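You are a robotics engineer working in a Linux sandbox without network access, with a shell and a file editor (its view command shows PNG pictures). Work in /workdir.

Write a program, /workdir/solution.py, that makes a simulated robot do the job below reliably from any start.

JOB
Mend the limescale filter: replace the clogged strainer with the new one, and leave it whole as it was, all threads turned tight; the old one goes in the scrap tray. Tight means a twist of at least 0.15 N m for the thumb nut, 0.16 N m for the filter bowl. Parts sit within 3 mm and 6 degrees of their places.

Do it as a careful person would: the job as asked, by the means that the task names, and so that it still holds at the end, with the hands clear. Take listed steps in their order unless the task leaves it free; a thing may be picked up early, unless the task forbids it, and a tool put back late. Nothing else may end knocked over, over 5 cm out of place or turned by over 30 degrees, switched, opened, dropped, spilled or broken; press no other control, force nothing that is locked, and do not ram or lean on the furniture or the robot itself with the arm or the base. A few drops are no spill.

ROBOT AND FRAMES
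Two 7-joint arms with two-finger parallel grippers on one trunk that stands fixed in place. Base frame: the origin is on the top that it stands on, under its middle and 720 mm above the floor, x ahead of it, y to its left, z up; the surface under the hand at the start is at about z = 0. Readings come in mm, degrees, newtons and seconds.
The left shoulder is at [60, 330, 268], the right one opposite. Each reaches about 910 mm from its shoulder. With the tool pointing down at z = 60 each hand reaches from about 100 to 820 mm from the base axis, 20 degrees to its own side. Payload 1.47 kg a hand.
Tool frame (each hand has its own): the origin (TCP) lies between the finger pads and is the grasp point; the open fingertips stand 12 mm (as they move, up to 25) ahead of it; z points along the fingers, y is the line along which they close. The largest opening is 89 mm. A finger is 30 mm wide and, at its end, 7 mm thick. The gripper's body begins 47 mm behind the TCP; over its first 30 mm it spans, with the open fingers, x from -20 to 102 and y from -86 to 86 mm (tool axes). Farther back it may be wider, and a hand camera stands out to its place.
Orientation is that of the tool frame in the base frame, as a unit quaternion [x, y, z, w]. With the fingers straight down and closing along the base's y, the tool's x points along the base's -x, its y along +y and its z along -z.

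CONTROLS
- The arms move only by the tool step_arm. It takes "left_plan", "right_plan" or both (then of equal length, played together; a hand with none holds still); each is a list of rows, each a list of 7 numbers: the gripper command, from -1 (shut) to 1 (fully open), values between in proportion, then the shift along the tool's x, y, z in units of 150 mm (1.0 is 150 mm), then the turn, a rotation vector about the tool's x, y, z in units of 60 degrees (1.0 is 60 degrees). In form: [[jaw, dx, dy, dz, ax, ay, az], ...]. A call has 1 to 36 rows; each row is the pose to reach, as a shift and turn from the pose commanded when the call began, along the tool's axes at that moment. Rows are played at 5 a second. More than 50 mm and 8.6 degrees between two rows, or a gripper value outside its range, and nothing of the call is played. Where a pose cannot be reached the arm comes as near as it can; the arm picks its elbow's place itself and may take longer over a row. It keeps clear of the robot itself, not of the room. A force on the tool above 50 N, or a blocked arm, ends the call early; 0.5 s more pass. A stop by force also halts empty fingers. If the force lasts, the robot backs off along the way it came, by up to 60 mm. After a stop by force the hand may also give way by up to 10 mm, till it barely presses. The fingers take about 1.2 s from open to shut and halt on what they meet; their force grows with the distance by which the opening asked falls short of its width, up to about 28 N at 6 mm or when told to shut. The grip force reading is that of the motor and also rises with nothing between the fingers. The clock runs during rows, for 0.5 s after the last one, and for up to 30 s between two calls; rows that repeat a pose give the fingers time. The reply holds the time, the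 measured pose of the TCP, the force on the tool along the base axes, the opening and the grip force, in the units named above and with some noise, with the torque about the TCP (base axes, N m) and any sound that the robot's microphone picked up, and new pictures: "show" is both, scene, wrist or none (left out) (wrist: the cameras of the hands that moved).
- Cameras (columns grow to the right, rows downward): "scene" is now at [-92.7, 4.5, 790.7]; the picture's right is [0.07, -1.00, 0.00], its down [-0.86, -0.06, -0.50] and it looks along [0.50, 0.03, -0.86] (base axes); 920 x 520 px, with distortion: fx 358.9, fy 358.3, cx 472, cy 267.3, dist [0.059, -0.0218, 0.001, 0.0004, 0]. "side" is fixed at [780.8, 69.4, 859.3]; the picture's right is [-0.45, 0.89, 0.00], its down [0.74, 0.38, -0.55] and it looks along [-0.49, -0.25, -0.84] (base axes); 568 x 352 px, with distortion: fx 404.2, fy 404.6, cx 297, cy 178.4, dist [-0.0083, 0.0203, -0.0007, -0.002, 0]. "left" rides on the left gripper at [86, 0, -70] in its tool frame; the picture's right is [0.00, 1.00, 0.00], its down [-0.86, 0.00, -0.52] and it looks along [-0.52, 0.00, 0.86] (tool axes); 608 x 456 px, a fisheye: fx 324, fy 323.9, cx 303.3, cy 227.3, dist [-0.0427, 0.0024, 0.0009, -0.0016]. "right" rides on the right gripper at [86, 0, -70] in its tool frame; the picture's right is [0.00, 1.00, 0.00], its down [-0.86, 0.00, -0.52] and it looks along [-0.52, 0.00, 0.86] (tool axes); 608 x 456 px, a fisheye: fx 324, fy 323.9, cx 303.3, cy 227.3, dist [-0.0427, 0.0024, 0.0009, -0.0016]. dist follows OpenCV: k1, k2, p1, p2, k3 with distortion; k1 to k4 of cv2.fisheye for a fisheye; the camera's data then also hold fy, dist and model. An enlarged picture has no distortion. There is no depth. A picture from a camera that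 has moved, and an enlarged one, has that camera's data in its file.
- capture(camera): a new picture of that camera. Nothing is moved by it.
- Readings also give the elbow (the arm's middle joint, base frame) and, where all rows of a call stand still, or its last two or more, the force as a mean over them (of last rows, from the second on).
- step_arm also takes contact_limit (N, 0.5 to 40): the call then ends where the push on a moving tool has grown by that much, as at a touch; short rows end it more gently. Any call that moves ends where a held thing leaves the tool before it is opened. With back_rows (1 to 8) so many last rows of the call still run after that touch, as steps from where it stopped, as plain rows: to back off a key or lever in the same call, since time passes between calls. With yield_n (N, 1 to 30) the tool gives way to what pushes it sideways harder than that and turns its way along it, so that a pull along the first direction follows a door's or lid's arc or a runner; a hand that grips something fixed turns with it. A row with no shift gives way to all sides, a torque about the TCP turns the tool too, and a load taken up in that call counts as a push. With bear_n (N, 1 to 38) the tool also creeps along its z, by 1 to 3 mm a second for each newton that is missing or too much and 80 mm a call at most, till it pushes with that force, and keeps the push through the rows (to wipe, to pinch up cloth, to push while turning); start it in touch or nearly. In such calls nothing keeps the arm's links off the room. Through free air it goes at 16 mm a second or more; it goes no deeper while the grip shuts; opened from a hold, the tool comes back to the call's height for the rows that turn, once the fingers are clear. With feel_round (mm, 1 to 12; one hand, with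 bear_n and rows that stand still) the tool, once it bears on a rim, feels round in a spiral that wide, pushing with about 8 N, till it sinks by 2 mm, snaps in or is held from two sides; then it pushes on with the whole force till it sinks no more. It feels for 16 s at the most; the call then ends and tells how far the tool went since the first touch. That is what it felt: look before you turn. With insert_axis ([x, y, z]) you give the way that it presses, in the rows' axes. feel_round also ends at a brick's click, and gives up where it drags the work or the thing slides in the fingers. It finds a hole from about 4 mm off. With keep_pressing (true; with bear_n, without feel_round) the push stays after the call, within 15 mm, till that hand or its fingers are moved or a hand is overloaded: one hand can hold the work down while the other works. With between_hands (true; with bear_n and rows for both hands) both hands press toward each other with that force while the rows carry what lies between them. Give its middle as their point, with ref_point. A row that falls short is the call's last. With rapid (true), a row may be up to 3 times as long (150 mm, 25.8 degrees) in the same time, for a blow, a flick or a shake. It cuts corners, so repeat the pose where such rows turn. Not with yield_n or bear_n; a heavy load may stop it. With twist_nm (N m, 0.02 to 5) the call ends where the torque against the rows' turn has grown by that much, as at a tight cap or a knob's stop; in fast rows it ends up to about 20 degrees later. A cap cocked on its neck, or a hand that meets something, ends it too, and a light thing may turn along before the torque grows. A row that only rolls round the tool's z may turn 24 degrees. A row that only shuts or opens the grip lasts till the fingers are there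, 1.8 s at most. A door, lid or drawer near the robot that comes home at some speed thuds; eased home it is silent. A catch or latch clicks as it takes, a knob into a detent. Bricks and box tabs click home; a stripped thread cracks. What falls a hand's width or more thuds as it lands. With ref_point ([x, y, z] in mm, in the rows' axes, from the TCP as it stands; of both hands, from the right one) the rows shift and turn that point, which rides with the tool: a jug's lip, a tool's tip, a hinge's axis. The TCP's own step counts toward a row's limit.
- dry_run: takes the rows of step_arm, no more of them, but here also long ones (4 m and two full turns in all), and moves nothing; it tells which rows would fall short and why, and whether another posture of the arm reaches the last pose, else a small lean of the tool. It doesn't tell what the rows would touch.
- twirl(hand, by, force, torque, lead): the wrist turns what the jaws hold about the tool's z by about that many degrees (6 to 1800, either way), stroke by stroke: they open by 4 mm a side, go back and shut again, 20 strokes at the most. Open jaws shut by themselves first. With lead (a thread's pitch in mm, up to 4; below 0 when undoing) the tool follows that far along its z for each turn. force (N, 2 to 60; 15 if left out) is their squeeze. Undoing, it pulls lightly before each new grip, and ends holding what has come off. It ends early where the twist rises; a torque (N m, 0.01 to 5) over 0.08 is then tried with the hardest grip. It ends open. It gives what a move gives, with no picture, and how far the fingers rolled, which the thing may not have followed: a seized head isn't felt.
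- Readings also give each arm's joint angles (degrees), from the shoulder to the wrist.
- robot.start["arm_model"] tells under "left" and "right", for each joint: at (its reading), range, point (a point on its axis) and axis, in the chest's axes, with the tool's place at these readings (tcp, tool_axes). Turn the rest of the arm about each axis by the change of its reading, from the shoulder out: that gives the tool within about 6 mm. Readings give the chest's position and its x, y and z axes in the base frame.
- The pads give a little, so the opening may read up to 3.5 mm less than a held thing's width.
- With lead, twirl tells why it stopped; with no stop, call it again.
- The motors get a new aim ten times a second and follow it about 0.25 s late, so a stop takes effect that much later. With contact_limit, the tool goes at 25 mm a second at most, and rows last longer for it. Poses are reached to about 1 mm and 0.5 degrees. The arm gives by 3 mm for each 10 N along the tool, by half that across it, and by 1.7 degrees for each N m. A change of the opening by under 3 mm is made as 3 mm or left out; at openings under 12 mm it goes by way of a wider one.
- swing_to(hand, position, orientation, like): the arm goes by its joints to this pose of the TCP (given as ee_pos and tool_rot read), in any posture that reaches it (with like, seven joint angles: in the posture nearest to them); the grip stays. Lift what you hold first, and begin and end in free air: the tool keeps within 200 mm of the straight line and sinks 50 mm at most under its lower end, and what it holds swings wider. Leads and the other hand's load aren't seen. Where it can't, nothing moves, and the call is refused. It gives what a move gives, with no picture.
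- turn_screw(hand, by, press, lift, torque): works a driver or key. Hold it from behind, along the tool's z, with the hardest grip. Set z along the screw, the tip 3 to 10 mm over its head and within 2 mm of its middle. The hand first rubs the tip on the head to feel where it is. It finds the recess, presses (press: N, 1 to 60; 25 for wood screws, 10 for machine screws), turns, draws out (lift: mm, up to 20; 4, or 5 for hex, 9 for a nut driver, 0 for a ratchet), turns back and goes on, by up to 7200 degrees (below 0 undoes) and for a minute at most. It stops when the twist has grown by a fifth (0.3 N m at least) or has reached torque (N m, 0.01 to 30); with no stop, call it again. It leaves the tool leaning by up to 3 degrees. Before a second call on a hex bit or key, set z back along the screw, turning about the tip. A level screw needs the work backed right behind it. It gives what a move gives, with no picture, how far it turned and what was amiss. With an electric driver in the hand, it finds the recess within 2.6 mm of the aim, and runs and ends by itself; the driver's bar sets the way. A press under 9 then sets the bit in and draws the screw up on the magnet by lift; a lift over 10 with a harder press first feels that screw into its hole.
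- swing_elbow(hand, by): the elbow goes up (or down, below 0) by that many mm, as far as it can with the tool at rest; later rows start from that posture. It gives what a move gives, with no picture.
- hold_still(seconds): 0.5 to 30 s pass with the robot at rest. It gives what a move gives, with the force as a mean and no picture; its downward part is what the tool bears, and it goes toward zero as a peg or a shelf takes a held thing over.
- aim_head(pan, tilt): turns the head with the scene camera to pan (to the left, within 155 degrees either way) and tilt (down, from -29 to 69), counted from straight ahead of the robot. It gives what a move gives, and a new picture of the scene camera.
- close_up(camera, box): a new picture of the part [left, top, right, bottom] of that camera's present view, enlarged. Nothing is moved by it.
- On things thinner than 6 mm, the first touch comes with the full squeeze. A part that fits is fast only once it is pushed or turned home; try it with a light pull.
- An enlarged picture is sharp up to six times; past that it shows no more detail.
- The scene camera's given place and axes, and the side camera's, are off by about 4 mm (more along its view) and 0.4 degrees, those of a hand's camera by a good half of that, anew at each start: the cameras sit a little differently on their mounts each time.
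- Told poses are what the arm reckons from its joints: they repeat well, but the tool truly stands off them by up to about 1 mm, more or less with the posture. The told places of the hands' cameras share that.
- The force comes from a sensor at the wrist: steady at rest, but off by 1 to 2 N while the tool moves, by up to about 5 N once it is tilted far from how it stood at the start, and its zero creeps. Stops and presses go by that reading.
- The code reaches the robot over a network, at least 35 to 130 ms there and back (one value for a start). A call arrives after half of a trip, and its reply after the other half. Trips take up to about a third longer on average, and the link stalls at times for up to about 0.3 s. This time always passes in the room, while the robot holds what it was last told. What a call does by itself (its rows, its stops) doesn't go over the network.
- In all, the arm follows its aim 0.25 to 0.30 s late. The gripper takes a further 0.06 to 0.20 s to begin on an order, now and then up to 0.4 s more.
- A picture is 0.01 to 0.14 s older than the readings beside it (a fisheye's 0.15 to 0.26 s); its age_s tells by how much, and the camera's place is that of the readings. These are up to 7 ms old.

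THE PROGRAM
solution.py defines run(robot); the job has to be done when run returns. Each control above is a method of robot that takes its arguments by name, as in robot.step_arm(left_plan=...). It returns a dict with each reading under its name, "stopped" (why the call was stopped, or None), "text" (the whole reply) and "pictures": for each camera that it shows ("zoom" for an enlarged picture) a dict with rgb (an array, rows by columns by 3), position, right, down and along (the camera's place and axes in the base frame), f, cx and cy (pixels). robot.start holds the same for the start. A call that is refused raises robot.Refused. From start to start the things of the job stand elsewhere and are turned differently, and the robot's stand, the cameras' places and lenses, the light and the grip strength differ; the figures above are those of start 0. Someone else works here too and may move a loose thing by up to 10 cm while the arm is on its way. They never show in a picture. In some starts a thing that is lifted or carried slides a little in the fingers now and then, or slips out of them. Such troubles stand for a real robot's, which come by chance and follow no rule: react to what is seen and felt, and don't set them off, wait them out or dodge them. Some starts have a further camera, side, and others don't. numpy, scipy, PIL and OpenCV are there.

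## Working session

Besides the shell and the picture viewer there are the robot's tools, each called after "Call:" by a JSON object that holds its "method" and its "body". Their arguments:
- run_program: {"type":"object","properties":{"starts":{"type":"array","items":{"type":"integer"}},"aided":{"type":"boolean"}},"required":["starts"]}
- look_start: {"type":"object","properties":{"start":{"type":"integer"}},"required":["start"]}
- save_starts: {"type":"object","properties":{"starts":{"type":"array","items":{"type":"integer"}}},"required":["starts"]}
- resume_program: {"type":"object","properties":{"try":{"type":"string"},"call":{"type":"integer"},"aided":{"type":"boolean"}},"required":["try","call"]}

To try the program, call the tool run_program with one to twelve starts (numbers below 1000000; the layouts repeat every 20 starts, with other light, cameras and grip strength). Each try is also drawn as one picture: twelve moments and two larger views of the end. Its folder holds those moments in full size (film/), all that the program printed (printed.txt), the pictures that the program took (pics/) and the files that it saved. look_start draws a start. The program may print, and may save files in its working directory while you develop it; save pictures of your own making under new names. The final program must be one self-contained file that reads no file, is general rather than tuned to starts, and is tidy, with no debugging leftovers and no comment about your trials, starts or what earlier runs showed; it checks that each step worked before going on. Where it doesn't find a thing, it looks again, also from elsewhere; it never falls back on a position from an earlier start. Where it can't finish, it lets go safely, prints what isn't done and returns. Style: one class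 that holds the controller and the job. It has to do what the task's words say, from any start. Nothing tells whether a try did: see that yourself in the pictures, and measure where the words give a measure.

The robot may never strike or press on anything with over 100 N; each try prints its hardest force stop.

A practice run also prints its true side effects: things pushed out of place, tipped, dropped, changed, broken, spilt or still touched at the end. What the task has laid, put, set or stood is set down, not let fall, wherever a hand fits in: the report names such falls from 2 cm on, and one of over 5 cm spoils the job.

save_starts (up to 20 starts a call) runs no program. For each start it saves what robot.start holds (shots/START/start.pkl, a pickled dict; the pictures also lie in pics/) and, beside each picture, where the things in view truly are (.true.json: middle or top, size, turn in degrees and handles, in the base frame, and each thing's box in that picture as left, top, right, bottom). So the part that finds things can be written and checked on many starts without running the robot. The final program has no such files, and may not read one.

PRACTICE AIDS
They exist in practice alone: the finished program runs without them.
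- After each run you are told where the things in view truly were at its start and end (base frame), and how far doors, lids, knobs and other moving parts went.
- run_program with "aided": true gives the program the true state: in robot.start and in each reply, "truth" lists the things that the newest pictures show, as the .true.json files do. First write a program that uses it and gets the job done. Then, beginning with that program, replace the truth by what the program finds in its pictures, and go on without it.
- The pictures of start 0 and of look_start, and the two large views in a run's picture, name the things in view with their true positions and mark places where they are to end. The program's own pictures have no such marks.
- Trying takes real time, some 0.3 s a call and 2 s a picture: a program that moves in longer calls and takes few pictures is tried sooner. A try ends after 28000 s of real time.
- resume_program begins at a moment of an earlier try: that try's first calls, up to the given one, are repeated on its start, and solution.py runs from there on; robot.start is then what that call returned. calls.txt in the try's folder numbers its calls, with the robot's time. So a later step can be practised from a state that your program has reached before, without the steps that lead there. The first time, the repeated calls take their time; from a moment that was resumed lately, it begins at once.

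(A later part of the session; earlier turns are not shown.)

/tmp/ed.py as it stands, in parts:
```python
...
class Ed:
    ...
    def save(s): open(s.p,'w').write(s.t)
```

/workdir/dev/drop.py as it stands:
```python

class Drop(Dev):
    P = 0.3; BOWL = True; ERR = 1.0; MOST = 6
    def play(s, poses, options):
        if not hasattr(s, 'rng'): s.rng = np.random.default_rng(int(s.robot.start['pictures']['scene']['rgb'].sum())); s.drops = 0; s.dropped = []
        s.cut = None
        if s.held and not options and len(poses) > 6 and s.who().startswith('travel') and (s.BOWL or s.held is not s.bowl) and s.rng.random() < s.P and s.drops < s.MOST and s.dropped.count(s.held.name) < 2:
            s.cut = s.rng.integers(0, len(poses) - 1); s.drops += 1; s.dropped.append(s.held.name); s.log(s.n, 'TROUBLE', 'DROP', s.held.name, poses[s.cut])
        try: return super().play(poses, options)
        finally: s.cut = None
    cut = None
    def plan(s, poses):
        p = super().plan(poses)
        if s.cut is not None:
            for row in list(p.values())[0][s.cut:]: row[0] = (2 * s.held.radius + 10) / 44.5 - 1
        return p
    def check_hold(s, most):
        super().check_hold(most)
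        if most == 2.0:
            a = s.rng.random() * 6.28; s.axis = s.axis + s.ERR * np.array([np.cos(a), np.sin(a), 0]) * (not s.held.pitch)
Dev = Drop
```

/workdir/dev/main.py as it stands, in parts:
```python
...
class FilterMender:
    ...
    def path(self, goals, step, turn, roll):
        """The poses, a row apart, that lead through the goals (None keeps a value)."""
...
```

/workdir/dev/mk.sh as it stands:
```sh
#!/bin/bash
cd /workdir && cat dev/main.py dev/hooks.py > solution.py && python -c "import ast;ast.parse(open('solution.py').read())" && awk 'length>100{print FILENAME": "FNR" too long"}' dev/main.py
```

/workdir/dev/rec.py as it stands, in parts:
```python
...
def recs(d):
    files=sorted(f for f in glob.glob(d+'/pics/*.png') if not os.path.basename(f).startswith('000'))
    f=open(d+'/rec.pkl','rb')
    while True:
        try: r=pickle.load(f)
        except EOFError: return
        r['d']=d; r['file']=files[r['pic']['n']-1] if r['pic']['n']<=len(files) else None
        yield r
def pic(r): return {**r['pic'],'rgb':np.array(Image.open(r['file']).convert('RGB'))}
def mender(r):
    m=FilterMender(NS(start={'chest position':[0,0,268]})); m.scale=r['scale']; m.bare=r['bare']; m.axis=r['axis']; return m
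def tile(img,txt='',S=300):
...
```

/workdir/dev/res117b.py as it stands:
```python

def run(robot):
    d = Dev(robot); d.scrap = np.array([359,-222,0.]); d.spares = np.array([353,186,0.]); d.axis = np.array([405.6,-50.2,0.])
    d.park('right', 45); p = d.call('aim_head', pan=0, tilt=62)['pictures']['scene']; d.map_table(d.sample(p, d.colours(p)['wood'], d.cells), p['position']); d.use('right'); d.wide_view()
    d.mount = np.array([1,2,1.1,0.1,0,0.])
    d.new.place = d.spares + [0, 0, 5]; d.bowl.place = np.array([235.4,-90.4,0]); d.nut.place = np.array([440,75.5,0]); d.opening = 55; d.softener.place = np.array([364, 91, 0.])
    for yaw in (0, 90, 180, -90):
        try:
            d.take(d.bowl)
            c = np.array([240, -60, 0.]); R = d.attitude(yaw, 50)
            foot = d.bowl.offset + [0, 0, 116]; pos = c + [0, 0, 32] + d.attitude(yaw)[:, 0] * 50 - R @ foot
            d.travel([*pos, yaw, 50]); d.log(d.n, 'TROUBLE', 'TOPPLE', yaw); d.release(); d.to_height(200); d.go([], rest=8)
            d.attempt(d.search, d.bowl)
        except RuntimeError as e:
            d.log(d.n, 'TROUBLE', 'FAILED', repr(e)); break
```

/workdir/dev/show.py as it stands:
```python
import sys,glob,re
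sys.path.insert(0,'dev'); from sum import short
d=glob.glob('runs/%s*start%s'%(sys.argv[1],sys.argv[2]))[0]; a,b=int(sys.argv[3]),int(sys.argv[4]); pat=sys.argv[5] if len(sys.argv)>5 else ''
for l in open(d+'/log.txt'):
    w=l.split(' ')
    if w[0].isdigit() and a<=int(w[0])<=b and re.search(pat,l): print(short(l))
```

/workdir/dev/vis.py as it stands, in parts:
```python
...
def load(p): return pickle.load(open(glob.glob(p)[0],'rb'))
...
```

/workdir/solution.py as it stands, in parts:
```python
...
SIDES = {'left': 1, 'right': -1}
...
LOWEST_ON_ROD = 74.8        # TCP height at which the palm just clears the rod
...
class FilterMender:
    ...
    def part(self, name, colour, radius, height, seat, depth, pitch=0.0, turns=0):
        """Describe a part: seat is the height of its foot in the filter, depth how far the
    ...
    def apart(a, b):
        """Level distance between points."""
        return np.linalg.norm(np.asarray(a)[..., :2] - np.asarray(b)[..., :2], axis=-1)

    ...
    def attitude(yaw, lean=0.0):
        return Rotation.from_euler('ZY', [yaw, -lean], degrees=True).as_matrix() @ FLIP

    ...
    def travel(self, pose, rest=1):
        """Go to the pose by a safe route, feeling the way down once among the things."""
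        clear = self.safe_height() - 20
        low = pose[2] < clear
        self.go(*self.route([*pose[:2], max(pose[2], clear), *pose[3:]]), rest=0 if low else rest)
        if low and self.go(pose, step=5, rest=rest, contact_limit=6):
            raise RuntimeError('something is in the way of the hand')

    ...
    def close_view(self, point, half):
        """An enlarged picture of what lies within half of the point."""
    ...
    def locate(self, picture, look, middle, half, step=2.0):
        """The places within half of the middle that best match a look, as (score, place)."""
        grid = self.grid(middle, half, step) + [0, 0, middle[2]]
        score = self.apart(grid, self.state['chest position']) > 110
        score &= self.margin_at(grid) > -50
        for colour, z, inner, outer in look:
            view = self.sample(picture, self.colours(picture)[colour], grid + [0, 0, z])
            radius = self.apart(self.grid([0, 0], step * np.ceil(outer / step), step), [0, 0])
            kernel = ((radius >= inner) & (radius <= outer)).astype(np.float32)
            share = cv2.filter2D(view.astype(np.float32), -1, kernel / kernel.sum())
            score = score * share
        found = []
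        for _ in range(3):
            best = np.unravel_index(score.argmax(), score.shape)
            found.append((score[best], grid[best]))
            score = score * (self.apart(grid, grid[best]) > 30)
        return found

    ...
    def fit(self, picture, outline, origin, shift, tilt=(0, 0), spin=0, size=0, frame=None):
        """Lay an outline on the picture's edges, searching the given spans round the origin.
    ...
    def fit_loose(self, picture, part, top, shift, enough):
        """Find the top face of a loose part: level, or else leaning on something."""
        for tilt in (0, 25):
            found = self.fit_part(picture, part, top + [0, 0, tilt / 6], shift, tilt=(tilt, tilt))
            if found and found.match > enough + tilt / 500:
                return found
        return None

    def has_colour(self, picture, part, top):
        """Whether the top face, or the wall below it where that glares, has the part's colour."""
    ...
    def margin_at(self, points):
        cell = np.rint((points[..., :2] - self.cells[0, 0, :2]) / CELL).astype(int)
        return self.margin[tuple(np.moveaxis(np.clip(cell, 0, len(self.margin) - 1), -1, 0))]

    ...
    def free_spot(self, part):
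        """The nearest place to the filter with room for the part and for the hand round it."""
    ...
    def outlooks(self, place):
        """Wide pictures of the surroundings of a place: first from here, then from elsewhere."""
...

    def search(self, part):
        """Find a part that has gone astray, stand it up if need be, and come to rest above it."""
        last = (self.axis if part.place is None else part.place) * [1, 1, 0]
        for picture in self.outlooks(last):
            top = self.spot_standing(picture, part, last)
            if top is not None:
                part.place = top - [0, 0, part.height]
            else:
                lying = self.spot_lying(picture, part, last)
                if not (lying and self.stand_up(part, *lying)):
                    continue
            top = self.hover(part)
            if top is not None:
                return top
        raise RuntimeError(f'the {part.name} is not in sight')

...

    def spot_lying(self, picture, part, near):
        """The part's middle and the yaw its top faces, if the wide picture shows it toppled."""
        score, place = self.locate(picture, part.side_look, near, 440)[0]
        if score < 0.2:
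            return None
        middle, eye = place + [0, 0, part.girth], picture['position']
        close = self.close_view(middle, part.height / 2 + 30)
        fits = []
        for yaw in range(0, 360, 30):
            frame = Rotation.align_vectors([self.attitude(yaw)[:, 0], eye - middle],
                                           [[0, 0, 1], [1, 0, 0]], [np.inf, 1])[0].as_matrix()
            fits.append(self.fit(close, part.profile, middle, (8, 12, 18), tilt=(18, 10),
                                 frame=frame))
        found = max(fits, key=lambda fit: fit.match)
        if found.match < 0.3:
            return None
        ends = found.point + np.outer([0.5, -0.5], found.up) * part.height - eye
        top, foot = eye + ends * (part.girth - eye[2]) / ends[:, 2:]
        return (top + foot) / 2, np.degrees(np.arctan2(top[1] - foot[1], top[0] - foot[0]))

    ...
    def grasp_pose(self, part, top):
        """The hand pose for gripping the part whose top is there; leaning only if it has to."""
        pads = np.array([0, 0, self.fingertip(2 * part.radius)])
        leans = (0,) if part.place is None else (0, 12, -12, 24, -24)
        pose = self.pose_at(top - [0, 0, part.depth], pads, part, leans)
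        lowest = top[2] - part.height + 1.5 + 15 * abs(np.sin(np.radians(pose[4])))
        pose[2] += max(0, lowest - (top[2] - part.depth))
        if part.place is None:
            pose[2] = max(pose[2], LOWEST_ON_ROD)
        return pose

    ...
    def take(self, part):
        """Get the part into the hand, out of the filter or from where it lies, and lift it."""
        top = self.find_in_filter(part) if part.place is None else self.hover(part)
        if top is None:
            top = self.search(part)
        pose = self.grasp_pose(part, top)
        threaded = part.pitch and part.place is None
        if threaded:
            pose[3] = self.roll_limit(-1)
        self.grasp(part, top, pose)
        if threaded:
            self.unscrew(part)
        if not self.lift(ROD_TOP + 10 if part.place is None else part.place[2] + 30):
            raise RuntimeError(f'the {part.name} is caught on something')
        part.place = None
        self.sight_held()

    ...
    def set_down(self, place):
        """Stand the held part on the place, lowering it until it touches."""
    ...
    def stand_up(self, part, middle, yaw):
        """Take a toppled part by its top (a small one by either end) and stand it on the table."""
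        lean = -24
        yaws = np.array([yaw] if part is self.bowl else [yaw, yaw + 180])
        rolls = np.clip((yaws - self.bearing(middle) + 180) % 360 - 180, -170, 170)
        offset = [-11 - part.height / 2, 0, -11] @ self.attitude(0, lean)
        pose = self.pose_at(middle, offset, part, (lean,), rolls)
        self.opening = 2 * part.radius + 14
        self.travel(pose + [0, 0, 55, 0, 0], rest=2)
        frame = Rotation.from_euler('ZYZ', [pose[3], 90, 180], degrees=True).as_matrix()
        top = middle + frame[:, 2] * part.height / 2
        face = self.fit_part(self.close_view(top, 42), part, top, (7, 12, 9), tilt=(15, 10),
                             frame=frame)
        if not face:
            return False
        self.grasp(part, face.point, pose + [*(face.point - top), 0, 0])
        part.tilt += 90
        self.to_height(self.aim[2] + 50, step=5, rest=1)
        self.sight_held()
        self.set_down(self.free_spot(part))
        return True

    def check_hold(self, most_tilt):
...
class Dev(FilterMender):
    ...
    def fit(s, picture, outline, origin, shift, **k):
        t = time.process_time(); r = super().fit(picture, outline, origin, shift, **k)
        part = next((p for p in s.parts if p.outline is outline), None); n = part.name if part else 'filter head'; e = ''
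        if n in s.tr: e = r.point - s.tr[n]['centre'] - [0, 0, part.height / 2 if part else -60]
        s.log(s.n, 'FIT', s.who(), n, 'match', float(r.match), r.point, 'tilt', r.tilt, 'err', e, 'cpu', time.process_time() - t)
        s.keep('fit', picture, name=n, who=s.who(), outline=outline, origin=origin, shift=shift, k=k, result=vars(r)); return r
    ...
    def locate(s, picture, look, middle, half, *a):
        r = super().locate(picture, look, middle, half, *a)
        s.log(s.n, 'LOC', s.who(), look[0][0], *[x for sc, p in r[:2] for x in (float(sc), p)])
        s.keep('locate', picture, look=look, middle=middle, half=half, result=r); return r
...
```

Call:
{"method": "resume_program", "body": {"try": "025_start117", "call": 178, "aided": true}}

```text
start 117: the program ran to its end; ended at 360 s after 109 calls; force stops 0; side effects: none; picture: runs/029_start117/film.png
truly, at the start (base frame, mm): filter head middle [406.0, -50.0, 60.0], turned -97.0 degrees; new strainer middle [354.0, 178.0, 16.0], turned -102.0 degrees; spacer disc middle [406.0, -50.0, 60.0], turned -97.0 degrees; carbon cartridge middle [406.0, -50.0, 75.0], turned -97.0 degrees; softener cartridge middle [406.0, -50.0, 97.0], turned -97.0 degrees; thumb nut middle [406.0, -50.0, 114.0], turned -97.0 degrees; filter bowl middle [406.0, -50.0, 84.0], turned -97.0 degrees; clogged strainer middle [406.0, -50.0, 45.0], turned -97.0 degrees; filter scrap tray top [360.0, -227.0, 5.0], turned -86.0 degrees; spares tray middle [354.0, 178.0, 8.0], turned -102.0 degrees; limescale filter leaflet middle [635.0, -20.0, 133.0], turned -91.0 degrees; scrap tray middle [360.0, -227.0, 13.0], turned -86.0 degrees
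truly, at the end (base frame, mm): filter head middle [405.0, -50.0, 60.0], turned -94.0 degrees; new strainer middle [354.0, 178.0, 16.0], turned -102.0 degrees; spacer disc middle [405.0, -50.0, 60.0], turned -94.0 degrees; carbon cartridge middle [405.0, -50.0, 75.0], turned -94.0 degrees; softener cartridge middle [364.0, 91.0, 21.0], turned -72.0 degrees; thumb nut middle [441.0, 75.0, 6.0], turned 122.0 degrees; filter bowl middle [244.0, -62.0, 30.0], turned -92.0 degrees; clogged strainer middle [405.0, -50.0, 45.0], turned -94.0 degrees; filter scrap tray top [360.0, -227.0, 5.0], turned -86.0 degrees
Trying again: the place for the filter bowl is out of reach
Trying again: the arm fell short of its pose
Trying again: the arm fell short of its pose
Trying again: the arm fell short of its pose
Trying again: the arm fell short of its pose
```

```bash
cd /workdir && cat runs/029_start117/printed.txt; python dev/show.py 029 117 0 400 | grep -E 'MOVED|TROUBLE|LOC spot_l|stand_up|SHORT|STOP|CRASH' | cut -c1-150 | head -70
```

```text
Trying again: the place for the filter bowl is out of reach
Trying again: the arm fell short of its pose
Trying again: the arm fell short of its pose
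Trying again: the arm fell short of its pose
Trying again: the arm fell short of its pose
14 TROUBLE TOPPLE 0
15 MOVED filter bowl [246.,-60.,69.,-111.,50.] [244.,-62.,30.,-92.,90.]
29 SHORT pose_at<grasp_pose [13.8,306.,134.3,228.5,-24.] row 12: the arm would meet the other arm; short by 52.0 mm and 8.0 degrees; no clear postu
30 SHORT pose_at<grasp_pose [12.1,307.9,134.3,213.5,-24.] row 11: the arm would meet the other arm; short by 52.0 mm and 7.0 degrees; no clear postu
31 SHORT pose_at<grasp_pose [17.,309.6,135.9,228.5,-12.] row 12: the arm would meet the other arm; short by 52.0 mm and 6.0 degrees; no clear postu
32 SHORT pose_at<grasp_pose [11.,310.2,134.3,198.5,-24.] row 11: the arm would meet the other arm; short by 49.0 mm and 6.0 degrees; no clear postu
33 SHORT pose_at<grasp_pose [18.4,303.7,134.3,78.5,24.] row 5: the arm would meet the other arm; short by 47.0 mm and 10.0 degrees; no clear postu
34 SHORT pose_at<grasp_pose [16.2,310.6,135.9,213.5,-12.] row 11: the arm would meet the other arm; short by 48.0 mm and 5.0 degrees; no clear postu
35 SHORT pose_at<grasp_pose [20.4,313.4,136.4,228.5,0.] row 12: the arm would meet the other arm; short by 50.0 mm and 6.0 degrees; no clear postu
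36 SHORT pose_at<grasp_pose [21.,303.5,134.3,93.5,24.] row 8: the arm would meet the other arm; short by 8.0 mm and 1.0 degrees; no clear posture
37 SHORT pose_at<grasp_pose [16.2,310.6,135.9,33.5,12.] row 5: the arm would meet the other arm; short by 45.0 mm and 5.0 degrees; no clear postur
38 SHORT pose_at<grasp_pose [16.,304.6,134.3,63.5,24.] row 5: the arm would meet the other arm; short by 50.0 mm and 9.0 degrees; no clear postur
39 SHORT pose_at<grasp_pose [13.8,306.,134.3,48.5,24.] row 5: the arm would meet the other arm; short by 52.0 mm and 8.0 degrees; no clear postur
40 SHORT pose_at<grasp_pose [25.8,305.2,134.3,123.5,24.] row 9: the arm would meet the other arm; short by 40.0 mm and 4.0 degrees; no clear postur
41 SHORT pose_at<grasp_pose [12.1,307.9,134.3,33.5,24.] row 5: the arm would meet the other arm; short by 49.0 mm and 7.0 degrees; no clear postur
42 SHORT pose_at<grasp_pose [20.4,313.4,136.4,33.5,0.] row 5: the arm would meet the other arm; short by 39.0 mm and 5.0 degrees; no clear postur
43 SHORT pose_at<grasp_pose [20.4,313.4,136.4,-41.5,0.] row 5: the arm would meet the other arm; short by 39.0 mm and 1.0 degrees; no clear postur
44 SHORT pose_at<grasp_pose [24.1,310.,135.9,-41.5,-12.] row 5: the arm would meet the other arm; short by 23.0 mm and 1.0 degrees; no clear postur
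45 SHORT pose_at<grasp_pose [15.6,311.8,135.9,198.5,-12.] row 11: the arm would meet the other arm; short by 39.0 mm and 4.0 degrees; no clear postu
46 SHORT pose_at<grasp_pose [23.5,304.,134.3,108.5,24.] row 9: the arm would meet the other arm; short by 23.0 mm and 3.0 degrees; no clear postur
47 SHORT pose_at<grasp_pose [27.7,306.9,134.3,-41.5,-24.] row 5: the arm would meet the other arm; short by 7.0 mm and 0.0 degrees; no clear posture
48 SHORT pose_at<grasp_pose [27.7,306.9,134.3,138.5,24.] row 9: the arm would meet the other arm; short by 53.0 mm and 6.0 degrees; no clear postur
49 SHORT pose_at<grasp_pose [20.4,313.4,136.4,213.5,0.] row 11: the arm would meet the other arm; short by 42.0 mm and 4.0 degrees; no clear postu
50 SHORT pose_at<grasp_pose [15.6,311.8,135.9,18.5,12.] row 5: the arm would meet the other arm; short by 38.0 mm and 4.0 degrees; no clear postur
51 SHORT pose_at<grasp_pose [29.2,309.,134.3,-26.5,-24.] row 5: the arm would meet the other arm; short by 10.0 mm and 0.0 degrees; no clear postur
52 SHORT pose_at<grasp_pose [29.2,309.,134.3,153.5,24.] row 10: the arm would meet the other arm; short by 58.0 mm and 7.0 degrees; no clear postu
53 SHORT pose_at<grasp_pose [20.4,313.4,136.4,18.5,0.] row 5: the arm would meet the other arm; short by 31.0 mm and 3.0 degrees; no clear postur
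54 SHORT pose_at<grasp_pose [20.4,313.4,136.4,-11.5,0.] row 5: the arm would meet the other arm; short by 38.0 mm and 1.0 degrees; no clear postur
55 SHORT pose_at<grasp_pose [15.3,313.1,135.9,183.5,-12.] row 10: the arm would meet the other arm; short by 83.0 mm and 9.0 degrees; no clear postu
56 SHORT pose_at<grasp_pose [20.4,313.4,136.4,168.5,0.] row 10: the arm would meet the other arm; short by 92.0 mm and 10.0 degrees; no clear post
57 SHORT pose_at<grasp_pose [24.9,311.1,135.9,-26.5,-12.] row 5: the arm would meet the other arm; short by 26.0 mm and 1.0 degrees; no clear postur
58 SHORT pose_at<grasp_pose [24.9,311.1,135.9,153.5,12.] row 10: the arm would meet the other arm; short by 76.0 mm and 8.0 degrees; no clear postu
58 TROUBLE RuntimeError('the place for the filter bowl is out of reach')
65 TROUBLE RuntimeError('the arm fell short of its pose')
70 LOC spot_lying<search cool 0.00 [98.9,49.7,0.] 0.00 [-117.1,105.7,0.]
75 LOC spot_lying<search cool 0.00 [-501.1,-572.3,0.] 0.00 [-501.1,-572.3,0.]
76 TROUBLE RuntimeError('the arm fell short of its pose')
81 LOC spot_lying<search cool 0.00 [-501.1,-572.3,0.] 0.00 [-501.1,-572.3,0.]
86 LOC spot_lying<search cool 0.00 [-501.1,-572.3,0.] 0.00 [-501.1,-572.3,0.]
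87 TROUBLE RuntimeError('the arm fell short of its pose')
92 LOC spot_lying<search cool 0.00 [-501.1,-572.3,0.] 0.00 [-501.1,-572.3,0.]
97 LOC spot_lying<search cool 0.00 [-501.1,-572.3,0.] 0.00 [-501.1,-572.3,0.]
98 TROUBLE RuntimeError('the arm fell short of its pose')
103 LOC spot_lying<search cool 0.00 [-501.1,-572.3,0.] 0.00 [-501.1,-572.3,0.]
108 LOC spot_lying<search cool 0.00 [-501.1,-572.3,0.] 0.00 [-501.1,-572.3,0.]
109 TROUBLE RuntimeError('the arm fell short of its pose')
109 TROUBLE FAILED RuntimeError('the arm fell short of its pose')
```

```bash
cd /workdir && python dev/show.py 029 117 14 28 | cut -c1-150; cat > /tmp/v3.py <<'E'
import sys; sys.path.insert(0,'dev')
from rec import *
d=sys.argv[1]; files=sorted(f for f in glob.glob(d+'/pics/*.png')); print(len(files),files[:3])
R=list(recs(d)); print([(r['call'],r['pic']['n']) for r in R][:8], R[-1]['pic']['n'])
E
python /tmp/v3.py runs/029_start117
```

```text
14 M travel<run t295 [190.4,-60.5,114.7,0.2,49.8] F [0.4,0.,0.] Mz 0.00 g 35.2
14 TROUBLE TOPPLE 0
15 M set_jaws<release t297 [190.3,-60.4,114.7,0.2,49.8] F [0.3,0.,0.5] Mz 0.00 g 48.5
15 MOVED filter bowl [246.,-60.,69.,-111.,50.] [244.,-62.,30.,-92.,90.]
16 M run<<module> t298 [189.5,-59.7,200.3,0.,50.] F [0.1,0.5,0.9] Mz -0.06 g 48.5
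17 M run<<module> t300 [190.,-59.6,199.6,0.,50.2] F [0.5,0.4,0.8] Mz -0.05 g 48.5
17 STEP search filter bowl t300
18 LOC spot_standing<search pale 0.38 [213.6,-62.2,0.] 0.38 [549.6,115.8,0.]
19 FIT fit_loose filter bowl match 0.33 [214.1,-62.4,120.2] tilt [-0.,-0.] err [-29.9,-0.4,32.1]
19 REJECT filter bowl
19 FIT fit_loose filter bowl match 0.27 [214.8,-58.6,119.5] tilt [-1.5,4.6] err [-29.2,3.4,31.4]
19 REJECT filter bowl
20 FIT fit_loose filter bowl match 0.28 [549.2,115.8,118.3] tilt [0.,-0.] err [305.2,177.8,30.2]
20 REJECT filter bowl
20 FIT fit_loose filter bowl match 0.62 [530.4,119.4,119.9] tilt [-13.7,-24.7] err [286.4,181.4,31.7]
22 M travel<hover t307 [530.8,118.4,183.9,133.6,0.] F [0.1,0.2,-0.1] Mz 0.01 g 48.5
23 FIT fit_loose filter bowl match 0.38 [525.1,110.5,113.] tilt [0.,0.] err [281.1,172.5,24.9]
23 REJECT filter bowl
23 FIT fit_loose filter bowl match 0.36 [524.1,110.8,130.6] tilt [-12.1,14.5] err [280.1,172.8,42.4]
23 REJECT filter bowl
24 M travel<outlooks t313 [405.4,-49.9,270.1,-31.2,-0.1] F [0.1,0.3,-0.1] Mz 0.01 g 48.5
25 LOC spot_standing<search pale 0.33 [373.6,109.8,0.] 0.29 [279.6,-72.2,0.]
26 FIT fit_loose filter bowl match 0.31 [389.7,100.1,115.3] tilt [-0.,0.] err [145.7,162.1,27.2]
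26 REJECT filter bowl
26 FIT fit_loose filter bowl match 0.39 [388.5,100.2,119.9] tilt [-3.2,22.6] err [144.5,162.2,31.7]
26 REJECT filter bowl
27 FIT fit_loose filter bowl match 0.31 [280.9,-70.9,119.1] tilt [0.,0.] err [36.9,-8.9,31.]
27 REJECT filter bowl
27 FIT fit_loose filter bowl match 0.34 [291.7,-72.7,127.] tilt [-3.7,22.8] err [47.7,-10.7,38.8]
27 REJECT filter bowl
28 FIT fit_loose filter bowl match 0.17 [13.5,309.9,115.3] tilt [-0.,-0.] err [-230.5,371.9,27.2]
28 REJECT filter bowl
28 FIT fit_loose filter bowl match 0.72 [20.4,313.4,122.2] tilt [3.8,-19.6] err [-223.6,375.4,34.1]
47 ['runs/029_start117/pics/216_scene.png', 'runs/029_start117/pics/217_right.png', 'runs/029_start117/pics/220_zoom.png']
[(7, 3), (12, 4), (12, 4), (18, 5), (19, 6), (19, 6), (20, 7), (20, 7)] 44
```

```bash
cd /workdir && cat > /tmp/e.py <<'E'
import sys; sys.path.insert(0,'/tmp'); from ed import Ed
e=Ed()
e.rep("        for tilt in (0, 25):\n","        for tilt in (0,) if part is self.bowl else (0, 25):\n")
e.rep("""        score = self.apart(grid, self.state['chest position']) > 110
        score &= self.margin_at(grid) > -50
""","""        score = self.margin_at(grid) > -50
        for post in (self.state['chest position'], *map(self.shoulder, SIDES)):
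            score &= self.apart(grid, post) > 100
""")
e.fn('search','''
    def search(self, part):
        """Find a part that has gone astray, stand it up if need be, and come to rest above it."""
        for picture in self.outlooks(self.axis):
            place = self.spot_standing(picture, part)
            if place is None and (lying := self.spot_lying(picture, part)):
                place = self.stand_up(part, *lying)
            top = None if place is None else self.hover(part, place)
            if top is not None:
                return top
        raise RuntimeError(f'the {part.name} is not in sight')
''')
e.fn('spot_standing','''
    def spot_standing(self, picture, part):
        """The place of the part, if the wide picture shows it standing."""
        for score, place in self.locate(picture, part.look, self.axis, 440):
            if score > 0.03 and self.apart(place, self.axis) > 30:
                top = place + [0, 0, part.height + 3]
                close = self.close_view(top, 50)
                found = self.fit_loose(close, part, top, (20, 20, 4), 0.45)
                if found and self.has_colour(close, part, found.point):
                    return found.point - [0, 0, part.height]
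        return None
''')
e.rep("def spot_lying(self, picture, part, near):","def spot_lying(self, picture, part):")
e.rep("part.side_look, near, 440","part.side_look, self.axis, 440")
e.fn('hover','''
    def hover(self, part, place):
        """Go above the place of a loose part; the middle of its top if it is there, else None."""
        top, part.place = place + [0, 0, part.height], None
        self.opening = 2 * part.radius + 14
        self.travel(self.grasp_pose(part, top) + [0, 0, 50, 0, 0], rest=2)
        found = self.fit_loose(self.close_view(top, 42), part, top, (14, 14, 7), 0.55)
        if not found:
            return None
        part.place = found.point - [0, 0, part.height]
        return found.point
''')
e.rep("""        leans = (0,) if part.place is None else (0, 12, -12, 24, -24)
""","""        on_rod = self.apart(top, self.axis) < 15
        leans = (0,) if on_rod else (0, 12, -12, 24, -24)
""")
e.rep("""        if part.place is None:
            pose[2] = max(pose[2], LOWEST_ON_ROD)""","""        if on_rod:
            pose[2] = max(pose[2], LOWEST_ON_ROD)""")
e.rep("else self.hover(part)\n","else self.hover(part, part.place)\n")
e.rep('''        if not face:
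            return False
''','''        if not face:
            return None
''')
e.rep('''        self.set_down(self.free_spot(part))
        return True
''','''        self.set_down(self.free_spot(part))
        return part.place
''')
e.rep('''"""Take a toppled part by its top (a small one by either end) and stand it on the table."""''','''"""Take a toppled part by its top (a small one by either end) and stand it on the table.

        Return its new place, or None if it doesn't lie there.
        """''')
e.save()
E
python /tmp/e.py && dev/mk.sh && cat dev/res117b.py >> solution.py; python - <<'E'
import json,glob,pickle,numpy as np
out=[]
for s in range(20):
    try: st=pickle.load(open(f'/workdir/shots/{s}/start.pkl','rb'))
    except Exception as e: print(s,e); continue
    T={}
    for f in glob.glob(f'/workdir/shots/{s}/pics/*.true.json'):
        j=json.load(open(f)); j=j if isinstance(j,list) else j.get('things',j)
        for t in j: T[t['name']]=t
    sh=[np.array(st['chest position'])+np.array(st['arm_model'][h]['point'][1])@np.array(st['chest axes']) for h in('left','right')]+[np.array(st['chest position'])]
    out.append((s,round(min(np.linalg.norm((np.array(T[n].get('centre') or T[n]['top'])-p)[:2]) for n in T if 'tray' in n for p in sh))))
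print(out)
E
sed -i "s/m=FilterMender(NS(start={'chest position':\[0,0,268\]}))/m=FilterMender(NS(start=pickle.load(open('\/workdir\/shots\/0\/start.pkl','rb'))))/" dev/rec.py
```

```text
[(0, 292), (1, 186), (2, 182), (3, 172), (4, 208), (5, 196), (6, 201), (7, 172), (8, 203), (9, 180), (10, 184), (11, 204), (12, 189), (13, 237), (14, 202), (15, 328), (16, 171), (17, 317), (18, 207), (19, 226)]
```

Call:
{"method": "resume_program", "body": {"try": "025_start117", "call": 178, "aided": true}}

```text
start 117: the program ran to its end; ended at 446 s after 110 calls; force stops 0; side effects: none; picture: runs/030_start117/film.png
truly, at the start (base frame, mm): filter head middle [406.0, -50.0, 60.0], turned -97.0 degrees; new strainer middle [354.0, 178.0, 16.0], turned -102.0 degrees; spacer disc middle [406.0, -50.0, 60.0], turned -97.0 degrees; carbon cartridge middle [406.0, -50.0, 75.0], turned -97.0 degrees; softener cartridge middle [406.0, -50.0, 97.0], turned -97.0 degrees; thumb nut middle [406.0, -50.0, 114.0], turned -97.0 degrees; filter bowl middle [406.0, -50.0, 84.0], turned -97.0 degrees; clogged strainer middle [406.0, -50.0, 45.0], turned -97.0 degrees; filter scrap tray top [360.0, -227.0, 5.0], turned -86.0 degrees; spares tray middle [354.0, 178.0, 8.0], turned -102.0 degrees; limescale filter leaflet middle [635.0, -20.0, 133.0], turned -91.0 degrees; scrap tray middle [360.0, -227.0, 13.0], turned -86.0 degrees
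truly, at the end (base frame, mm): filter head middle [405.0, -50.0, 60.0], turned -94.0 degrees; new strainer middle [354.0, 178.0, 16.0], turned -102.0 degrees; spacer disc middle [405.0, -50.0, 60.0], turned -94.0 degrees; carbon cartridge middle [405.0, -50.0, 75.0], turned -94.0 degrees; softener cartridge middle [364.0, 91.0, 21.0], turned -72.0 degrees; thumb nut middle [441.0, 75.0, 6.0], turned 122.0 degrees; filter bowl middle [214.0, 71.0, 58.0], turned -79.0 degrees; clogged strainer middle [405.0, -50.0, 45.0], turned -94.0 degrees; filter scrap tray top [360.0, -227.0, 5.0], turned -86.0 degrees; spares tray middle [354.0, 178.0, 8.0], turned -102.0 degrees; scrap tray middle [360.0, -227.0, 13.0], turned -86.0 degrees; limescale filter leaflet middle [635.0, -20.0, 133.0], turned -91.0 degrees
```

```bash
cd /workdir && cat runs/030_start117/printed.txt; python dev/show.py 030 117 0 600 | grep -E 'MOVED|TROUBLE|LOC spot_l|stand_up|SHORT|STOP|CRASH' | cut -c1-150 | awk '/SHORT/{n++; if(n>2)next} !/SHORT/{n=0} 1' | head -70
```

```text
14 TROUBLE TOPPLE 0
15 MOVED filter bowl [246.,-60.,69.,-111.,50.] [229.,-62.,30.,-89.,90.]
16 MOVED filter bowl [229.,-62.,30.,-89.,90.] [232.,-62.,30.,-89.,90.]
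21 LOC spot_lying<search cool 1.00 [639.6,179.8,0.] 0.99 [611.6,165.8,0.]
27 LOC spot_lying<search cool 0.63 [587.6,163.8,0.] 0.53 [665.6,259.8,0.]
33 LOC spot_lying<search cool 0.40 [727.6,-488.2,0.] 0.29 [241.6,-70.2,0.]
39 LOC spot_lying<search cool 0.52 [225.6,-62.2,0.] 0.46 [255.6,-60.2,0.]
42 M travel<stand_up t332 [162.8,-67.3,169.8,182.1,-24.3] F [0.2,0.3,-0.1] Mz -0.01 g 48.5
43 M travel<stand_up t336 [163.2,-66.7,95.6,182.,-24.1] F [0.4,0.4,-0.1] Mz -0.02 g 48.5
44 FIT stand_up filter bowl match 0.97 [173.6,-63.4,28.9] tilt [-0.7,-0.5] err [-58.4,-1.4,-59.3]
45 M grasp<stand_up t339 [162.8,-64.2,39.9,182.,-24.1] F [0.,0.2,0.1] Mz -0.02 g 48.5
47 M stand_up<search t344 [162.,-64.2,89.9,182.,-24.1] F [0.4,0.3,-1.] Mz -0.01 g 35.5
58 M set_down<stand_up t362 [241.5,0.6,136.4,122.7,67.] F [0.,0.4,-0.7] Mz 0.04 g 35.5
59 M set_down<stand_up t364 [241.4,0.9,127.9,122.7,67.] F [-0.3,0.9,-0.5] Mz 0.07 g 35.5 STOP the force on the tool chan
61 M set_down<stand_up t367 [241.7,-0.1,157.6,122.7,66.9] F [-0.1,0.7,0.1] Mz 0.05 g 48.
74 TROUBLE TOPPLE 90
75 MOVED filter bowl [240.,-54.,69.,157.,50.] [245.,-64.,30.,-173.,90.]
81 LOC spot_lying<search cool 0.58 [243.6,-62.2,0.] 0.35 [255.6,-34.2,0.]
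84 M travel<stand_up t405 [254.8,-132.7,170.3,-82.9,-24.1] F [0.1,0.3,0.] Mz 0.02 g 48.5
85 M travel<stand_up t409 [255.,-132.8,95.9,-82.9,-24.] F [-0.4,0.1,-0.3] Mz -0.01 g 48.5
86 FIT stand_up filter bowl match 1.00 [252.,-121.8,28.8] tilt [0.,-0.2] err [7.,-57.8,-59.4]
87 M grasp<stand_up t413 [253.1,-132.4,40.,-82.9,-24.1] F [0.3,0.1,0.] Mz 0.03 g 48.5
89 M stand_up<search t417 [254.,-132.9,90.1,-82.8,-24.] F [0.1,0.,-1.] Mz 0.01 g 35.2
91 SHORT pose_at<set_down [204.3,74.1,127.6,-21.2,65.6] row 5: the arm would meet the other arm; short by 10.0 mm and 5.0 degrees; another posture
97 M set_down<stand_up t430 [208.,60.9,135.3,54.,66.4] F [0.,0.4,-0.2] Mz -0.03 g 35.2
98 M set_down<stand_up t431 [208.,61.4,127.4,54.,66.4] F [-0.5,1.,0.6] Mz -0.10 g 35.2 STOP the force on the tool chan
100 M set_down<stand_up t434 [207.7,60.9,157.5,54.,66.3] F [0.,0.6,0.5] Mz -0.05 g 48.5
110 M lift<take t446 [213.8,70.5,159.2,54.1,0.] F [0.4,0.3,0.1] Mz 0.01 g 0. STOP the held thing left the to
110 TROUBLE FAILED RuntimeError('the filter bowl slipped out of the fingers')
```

```bash
cd /workdir && grep 'FIT spot_lying' runs/030_start117/log.txt | awk '{a[$1]=a[$1]" "$7; c[$1]+=$NF} END{for(k in a) print k, a[k], "cpu", c[k]}' | sort -n
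```

```text
22  0.11 0.23 0.18 0.22 0.29 0.17 0.12 0.18 0.23 0.25 0.29 0.16 cpu 2.96
28  0.21 0.21 0.20 0.25 0.22 0.17 0.21 0.19 0.19 0.22 0.20 0.20 cpu 3.34
34  0.16 0.19 0.14 0.08 0.17 0.14 0.14 0.22 0.12 0.15 0.27 0.18 cpu 2.86
40  0.30 0.20 0.11 0.25 0.11 0.24 0.42 0.18 0.16 0.20 0.16 0.21 cpu 2.88
82  0.23 0.25 0.22 0.42 0.38 0.16 0.27 0.20 0.24 0.62 0.41 0.16 cpu 2.79
```

```bash
cd /workdir && cat > /tmp/e.py <<'E'
import sys; sys.path.insert(0,'/tmp'); from ed import Ed
e=Ed()
e.fn('spot_lying','''
    def spot_lying(self, picture, part):
        """The part's middle and the yaw its top faces, if the wide picture shows it toppled."""
        for score, place in self.locate(picture, part.side_look, self.axis, 360):
            if score < 0.2:
                break
            middle, eye = place + [0, 0, part.girth], picture['position']
            close = self.close_view(middle, part.height / 2 + 30)
            frames = [Rotation.align_vectors([self.attitude(yaw)[:, 0], eye - middle],
                                             [[0, 0, 1], [1, 0, 0]], [np.inf, 1])[0].as_matrix()
                      for yaw in range(0, 360, 30)]
            found = max((self.fit(close, part.profile, middle, (8, 12, 18), tilt=(18, 10),
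                                  frame=frame) for frame in frames), key=lambda fit: fit.match)
            if found.match > (0.33 if part is self.bowl else 0.55):
                ends = found.point + np.outer([0.5, -0.5], found.up) * part.height - eye
                top, foot = eye + ends * (part.girth - eye[2]) / ends[:, 2:]
                return (top + foot) / 2, np.degrees(np.arctan2(*(top - foot)[1::-1]))
        return None
''')
e.rep("part.look, self.axis, 440","part.look, self.axis, 400")
e.save()
E
python /tmp/e.py && dev/mk.sh && cat dev/drop.py >> solution.py; cat > /tmp/t2.py <<'E'
import sys; sys.path.insert(0,'dev')
from rec import *
R=list(recs('runs/030_start117')); L=[r for r in R if r['kind']=='locate' and r['call']==81][0]; Z=[r for r in R if r['call']==82][0]
m=mender(L); m.close_view=lambda *a: pic(Z); print(m.spot_lying(pic(L),m.bowl)); print(m.spot_standing(pic(L),m.nut))
E
python /tmp/t2.py
```

```text
(array([246.17, -64.55,  30.  ]), np.float64(-82.81154130397888))
None
```

Call:
{"method": "run_program", "body": {"starts": [110,113,115,117,102,106], "aided": true}}

```text
start 110: the program ran to its end; ended at 834 s after 555 calls; force stops 0; side effects: none; picture: runs/031_start110/film.png
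truly, at the start (base frame, mm): filter head middle [295.0, -76.0, 60.0], turned -68.0 degrees; new strainer middle [176.0, 53.0, 16.0], turned -47.0 degrees; spacer disc middle [295.0, -76.0, 60.0], turned -68.0 degrees; carbon cartridge middle [295.0, -76.0, 75.0], turned -68.0 degrees; softener cartridge middle [295.0, -76.0, 97.0], turned -68.0 degrees; thumb nut middle [295.0, -76.0, 114.0], turned -68.0 degrees; filter bowl middle [295.0, -76.0, 84.0], turned -68.0 degrees; clogged strainer middle [295.0, -76.0, 45.0], turned -68.0 degrees; filter scrap tray top [488.0, -267.0, 5.0], turned -45.0 degrees; limescale filter leaflet middle [508.0, 72.0, 133.0], turned -50.0 degrees; scrap tray middle [488.0, -267.0, 13.0], turned -45.0 degrees; spares tray middle [176.0, 53.0, 8.0], turned -47.0 degrees
truly, at the end (base frame, mm): filter head middle [295.0, -76.0, 60.0], turned -68.0 degrees; new strainer middle [295.0, -75.0, 45.0], turned -73.0 degrees; spacer disc middle [295.0, -75.0, 60.0], turned 77.0 degrees; carbon cartridge middle [295.0, -76.0, 75.0], turned -98.0 degrees; softener cartridge middle [295.0, -76.0, 97.0], turned -83.0 degrees; thumb nut middle [295.0, -76.0, 114.0], turned 135.0 degrees; filter bowl middle [295.0, -76.0, 84.0], turned 40.0 degrees; clogged strainer middle [491.0, -268.0, 16.0], turned -106.0 degrees; filter scrap tray top [488.0, -267.0, 5.0], turned -45.0 degrees; limescale filter leaflet middle [508.0, 72.0, 133.0], turned -50.0 degrees; spares tray middle [176.0, 53.0, 8.0], turned -47.0 degrees; scrap tray middle [488.0, -267.0, 13.0], turned -45.0 degrees
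Trying again: the thumb nut slipped out of the fingers
Trying again: the spacer disc slipped out of the fingers
Trying again: the spacer disc slipped out of the fingers
Trying again: the carbon cartridge slipped out of the fingers
Trying again: the carbon cartridge slipped out of the fingers
The filter is mended.

start 113: the program ran to its end; ended at 686 s after 451 calls; force stops 0; side effects: none; picture: runs/031_start113/film.png
truly, at the start (base frame, mm): filter head middle [215.0, 144.0, 60.0], turned -100.0 degrees; new strainer middle [297.0, 338.0, 16.0], turned -73.0 degrees; spacer disc middle [215.0, 144.0, 60.0], turned -100.0 degrees; carbon cartridge middle [215.0, 144.0, 75.0], turned -100.0 degrees; softener cartridge middle [215.0, 144.0, 97.0], turned -100.0 degrees; thumb nut middle [215.0, 144.0, 114.0], turned -100.0 degrees; filter bowl middle [215.0, 144.0, 84.0], turned -100.0 degrees; clogged strainer middle [215.0, 144.0, 45.0], turned -100.0 degrees; filter scrap tray top [328.0, -106.0, 5.0], turned -98.0 degrees; limescale filter leaflet middle [577.0, 164.0, 133.0], turned -90.0 degrees; spares tray middle [297.0, 338.0, 8.0], turned -73.0 degrees; scrap tray middle [328.0, -106.0, 13.0], turned -98.0 degrees
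truly, at the end (base frame, mm): filter head middle [215.0, 144.0, 60.0], turned -100.0 degrees; new strainer middle [216.0, 144.0, 45.0], turned -74.0 degrees; spacer disc middle [215.0, 144.0, 60.0], turned -166.0 degrees; carbon cartridge middle [215.0, 144.0, 75.0], turned -102.0 degrees; softener cartridge middle [66.0, -243.0, 21.0], turned -128.0 degrees; thumb nut middle [194.0, 16.0, 6.0], turned 114.0 degrees; filter bowl middle [390.0, 121.0, 58.0], turned -13.0 degrees; clogged strainer middle [329.0, -108.0, 16.0], turned -132.0 degrees; filter scrap tray top [328.0, -106.0, 5.0], turned -98.0 degrees; spares tray middle [297.0, 338.0, 8.0], turned -73.0 degrees; scrap tray middle [328.0, -106.0, 13.0], turned -98.0 degrees; limescale filter leaflet middle [577.0, 164.0, 133.0], turned -90.0 degrees
Trying again: the spacer disc slipped out of the fingers
Trying again: the spacer disc slipped out of the fingers
Trying again: something is in the way of the hand
Trying again: something is in the way of the hand
Trying again: something is in the way of the hand
Trying again: the new strainer sits askew in the fingers
Trying again: the softener cartridge slipped out of the fingers
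Trying again: the place for the softener cartridge is out of reach
Trying again: the place for the softener cartridge is out of reach
Trying again: the place for the softener cartridge is out of reach
Trying again: the place for the softener cartridge is out of reach
Stopped: the place for the softener cartridge is out of reach. Not done: fit the softener cartridge; fit the thumb nut; fit the filter bowl.

start 115: the program ran to its end; ended at 907 s after 557 calls; force stops 0; side effects: none; picture: runs/031_start115/film.png
truly, at the start (base frame, mm): filter head middle [417.0, -71.0, 60.0], turned -74.0 degrees; new strainer middle [377.0, 204.0, 16.0], turned -88.0 degrees; spacer disc middle [417.0, -71.0, 60.0], turned -74.0 degrees; carbon cartridge middle [417.0, -71.0, 75.0], turned -74.0 degrees; softener cartridge middle [417.0, -71.0, 97.0], turned -74.0 degrees; thumb nut middle [417.0, -71.0, 114.0], turned -74.0 degrees; filter bowl middle [417.0, -71.0, 84.0], turned -74.0 degrees; clogged strainer middle [417.0, -71.0, 45.0], turned -74.0 degrees; filter scrap tray top [376.0, -242.0, 5.0], turned -86.0 degrees; limescale filter leaflet middle [617.0, -13.0, 133.0], turned -94.0 degrees; spares tray middle [377.0, 204.0, 8.0], turned -88.0 degrees; scrap tray middle [376.0, -242.0, 13.0], turned -86.0 degrees; wet flannel middle [497.0, -730.0, 55.0], its own corners [[623.0, -712.0, 43.0], [536.0, -708.0, 43.0], [350.0, -761.0, 43.0], [543.0, -824.0, 44.0]], 49% lying open
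truly, at the end (base frame, mm): filter head middle [417.0, -71.0, 60.0], turned -74.0 degrees; new strainer middle [505.0, 31.0, 11.0], turned 145.0 degrees; spacer disc middle [418.0, -71.0, 60.0], turned 93.0 degrees; carbon cartridge middle [417.0, -70.0, 75.0], turned -146.0 degrees; softener cartridge middle [417.0, -71.0, 45.0], turned -68.0 degrees; thumb nut middle [449.0, 61.0, 6.0], turned 146.0 degrees; filter bowl middle [255.0, -5.0, 58.0], turned 54.0 degrees; clogged strainer middle [375.0, -242.0, 16.0], turned -95.0 degrees; filter scrap tray top [376.0, -242.0, 5.0], turned -86.0 degrees; spares tray middle [377.0, 204.0, 8.0], turned -87.0 degrees
Trying again: the spacer disc slipped out of the fingers
Trying again: the fingers met something beside the spacer disc
Trying again: the fingers met something beside the spacer disc
Trying again: the fingers met something beside the spacer disc
Trying again: the fingers met something beside the spacer disc
Trying again: the new strainer slipped out of the fingers
Trying again: the spacer disc slipped out of the fingers
Trying again: the fingers met something beside the spacer disc
Trying again: the spacer disc sits askew in the fingers
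Trying again: the softener cartridge is not in sight
Trying again: something is in the way of the hand
Trying again: the softener cartridge is not in sight
Trying again: the softener cartridge is not in sight
Trying again: the softener cartridge is not in sight
Stopped: the softener cartridge is not in sight. Not done: fit the softener cartridge; fit the thumb nut; fit the filter bowl.

start 117: the program ran to its end; ended at 1168 s after 684 calls; force stops 1, the hardest at 90 N; side effects: none; picture: runs/031_start117/film.png
truly, at the start (base frame, mm): filter head middle [406.0, -50.0, 60.0], turned -97.0 degrees; new strainer middle [354.0, 178.0, 16.0], turned -102.0 degrees; spacer disc middle [406.0, -50.0, 60.0], turned -97.0 degrees; carbon cartridge middle [406.0, -50.0, 75.0], turned -97.0 degrees; softener cartridge middle [406.0, -50.0, 97.0], turned -97.0 degrees; thumb nut middle [406.0, -50.0, 114.0], turned -97.0 degrees; filter bowl middle [406.0, -50.0, 84.0], turned -97.0 degrees; clogged strainer middle [406.0, -50.0, 45.0], turned -97.0 degrees; filter scrap tray top [360.0, -227.0, 5.0], turned -86.0 degrees; spares tray middle [354.0, 178.0, 8.0], turned -102.0 degrees; limescale filter leaflet middle [635.0, -20.0, 133.0], turned -91.0 degrees; scrap tray middle [360.0, -227.0, 13.0], turned -86.0 degrees
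truly, at the end (base frame, mm): 
Trying again: the filter bowl slipped out of the fingers
Trying again: the thumb nut slipped out of the fingers
Trying again: the carbon cartridge slipped out of the fingers
Trying again: the new strainer slipped out of the fingers
Trying again: the carbon cartridge is not in sight
Trying again: the carbon cartridge is not in sight
Trying again: the carbon cartridge is not in sight
Trying again: stopped in row 14 (right hand): the force on the tool passed its limit at 90 N (the readings are from after the stop); the commanded pose is now the measured one
Trying again: the place for the carbon cartridge is out of reach
Stopped: the place for the carbon cartridge is out of reach. Not done: fit the carbon cartridge; fit the softener cartridge; fit the thumb nut; fit the filter bowl.

start 102: the program ran to its end; ended at 720 s after 467 calls; force stops 0; side effects: none; picture: runs/031_start102/film.png
truly, at the start (base frame, mm): filter head middle [357.0, -98.0, 60.0], turned -42.0 degrees; new strainer middle [161.0, 84.0, 16.0], turned -33.0 degrees; spacer disc middle [357.0, -98.0, 60.0], turned -42.0 degrees; carbon cartridge middle [357.0, -98.0, 75.0], turned -42.0 degrees; softener cartridge middle [357.0, -98.0, 97.0], turned -42.0 degrees; thumb nut middle [357.0, -98.0, 114.0], turned -42.0 degrees; filter bowl middle [357.0, -98.0, 84.0], turned -42.0 degrees; clogged strainer middle [357.0, -98.0, 45.0], turned -42.0 degrees; filter scrap tray top [463.0, -213.0, 5.0], turned -55.0 degrees; limescale filter leaflet middle [483.0, 106.0, 133.0], turned -49.0 degrees; scrap tray middle [463.0, -213.0, 13.0], turned -55.0 degrees; spares tray middle [161.0, 84.0, 8.0], turned -33.0 degrees
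truly, at the end (base frame, mm): filter head middle [357.0, -98.0, 60.0], turned -42.0 degrees; new strainer middle [357.0, -99.0, 45.0], turned -72.0 degrees; spacer disc middle [357.0, -99.0, 60.0], turned -83.0 degrees; carbon cartridge middle [357.0, -98.0, 75.0], turned 126.0 degrees; softener cartridge middle [397.0, -160.0, 23.0], turned 37.0 degrees; thumb nut middle [334.0, -223.0, 6.0], turned 171.0 degrees; filter bowl middle [180.0, -92.0, 58.0], turned 89.0 degrees; clogged strainer middle [462.0, -213.0, 16.0], turned -64.0 degrees; filter scrap tray top [463.0, -213.0, 5.0], turned -55.0 degrees; scrap tray middle [463.0, -213.0, 13.0], turned -55.0 degrees; limescale filter leaflet middle [483.0, 106.0, 133.0], turned -49.0 degrees
Trying again: the carbon cartridge slipped out of the fingers
Trying again: the softener cartridge sits askew in the fingers
Trying again: the softener cartridge slipped out of the fingers
Trying again: the softener cartridge slipped out of the fingers
Trying again: something is in the way of the hand
Trying again: the fingers met something beside the softener cartridge
Stopped: the fingers met something beside the softener cartridge. Not done: fit the softener cartridge; fit the thumb nut; fit the filter bowl.

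start 106: the program ran to its end; ended at 625 s after 391 calls; force stops 0; side effects: none; picture: runs/031_start106/film.png
truly, at the start (base frame, mm): filter head middle [233.0, 133.0, 60.0], turned -97.0 degrees; new strainer middle [259.0, 298.0, 16.0], turned -90.0 degrees; spacer disc middle [233.0, 133.0, 60.0], turned -97.0 degrees; carbon cartridge middle [233.0, 133.0, 75.0], turned -97.0 degrees; softener cartridge middle [233.0, 133.0, 97.0], turned -97.0 degrees; thumb nut middle [233.0, 133.0, 114.0], turned -97.0 degrees; filter bowl middle [233.0, 133.0, 84.0], turned -97.0 degrees; clogged strainer middle [233.0, 133.0, 45.0], turned -97.0 degrees; filter scrap tray top [272.0, -168.0, 5.0], turned -106.0 degrees; limescale filter leaflet middle [506.0, 104.0, 133.0], turned -98.0 degrees; spares tray middle [259.0, 298.0, 8.0], turned -90.0 degrees; scrap tray middle [272.0, -168.0, 13.0], turned -106.0 degrees
truly, at the end (base frame, mm): filter head middle [233.0, 134.0, 60.0], turned -97.0 degrees; new strainer middle [233.0, 134.0, 45.0], turned -95.0 degrees; spacer disc middle [311.0, 146.0, 4.0], turned 24.0 degrees; carbon cartridge middle [370.0, -230.0, 11.0], turned -127.0 degrees; softener cartridge middle [341.0, 85.0, 11.0], turned 109.0 degrees; thumb nut middle [335.0, 215.0, 6.0], turned 78.0 degrees; filter bowl middle [185.0, -30.0, 58.0], turned 9.0 degrees; clogged strainer middle [271.0, -166.0, 16.0], turned -136.0 degrees; filter scrap tray top [272.0, -168.0, 5.0], turned -106.0 degrees; limescale filter leaflet middle [506.0, 104.0, 133.0], turned -98.0 degrees; spares tray middle [259.0, 298.0, 8.0], turned -90.0 degrees; scrap tray middle [272.0, -168.0, 13.0], turned -106.0 degrees
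Trying again: the softener cartridge slipped out of the fingers
Trying again: the softener cartridge slipped out of the fingers
Trying again: the softener cartridge slipped out of the fingers
Trying again: the carbon cartridge slipped out of the fingers
Trying again: the spacer disc slipped out of the fingers
Trying again: the fingers missed the spacer disc
Trying again: stopped in row 1 (right hand): the held thing left the tool; the commanded pose is now the measured one
Trying again: the fingers missed the spacer disc
Trying again: the fingers met something beside the spacer disc
Stopped: the fingers met something beside the spacer disc. Not done: fit the spacer disc; fit the carbon cartridge; fit the softener cartridge; fit the thumb nut; fit the filter bowl.
```

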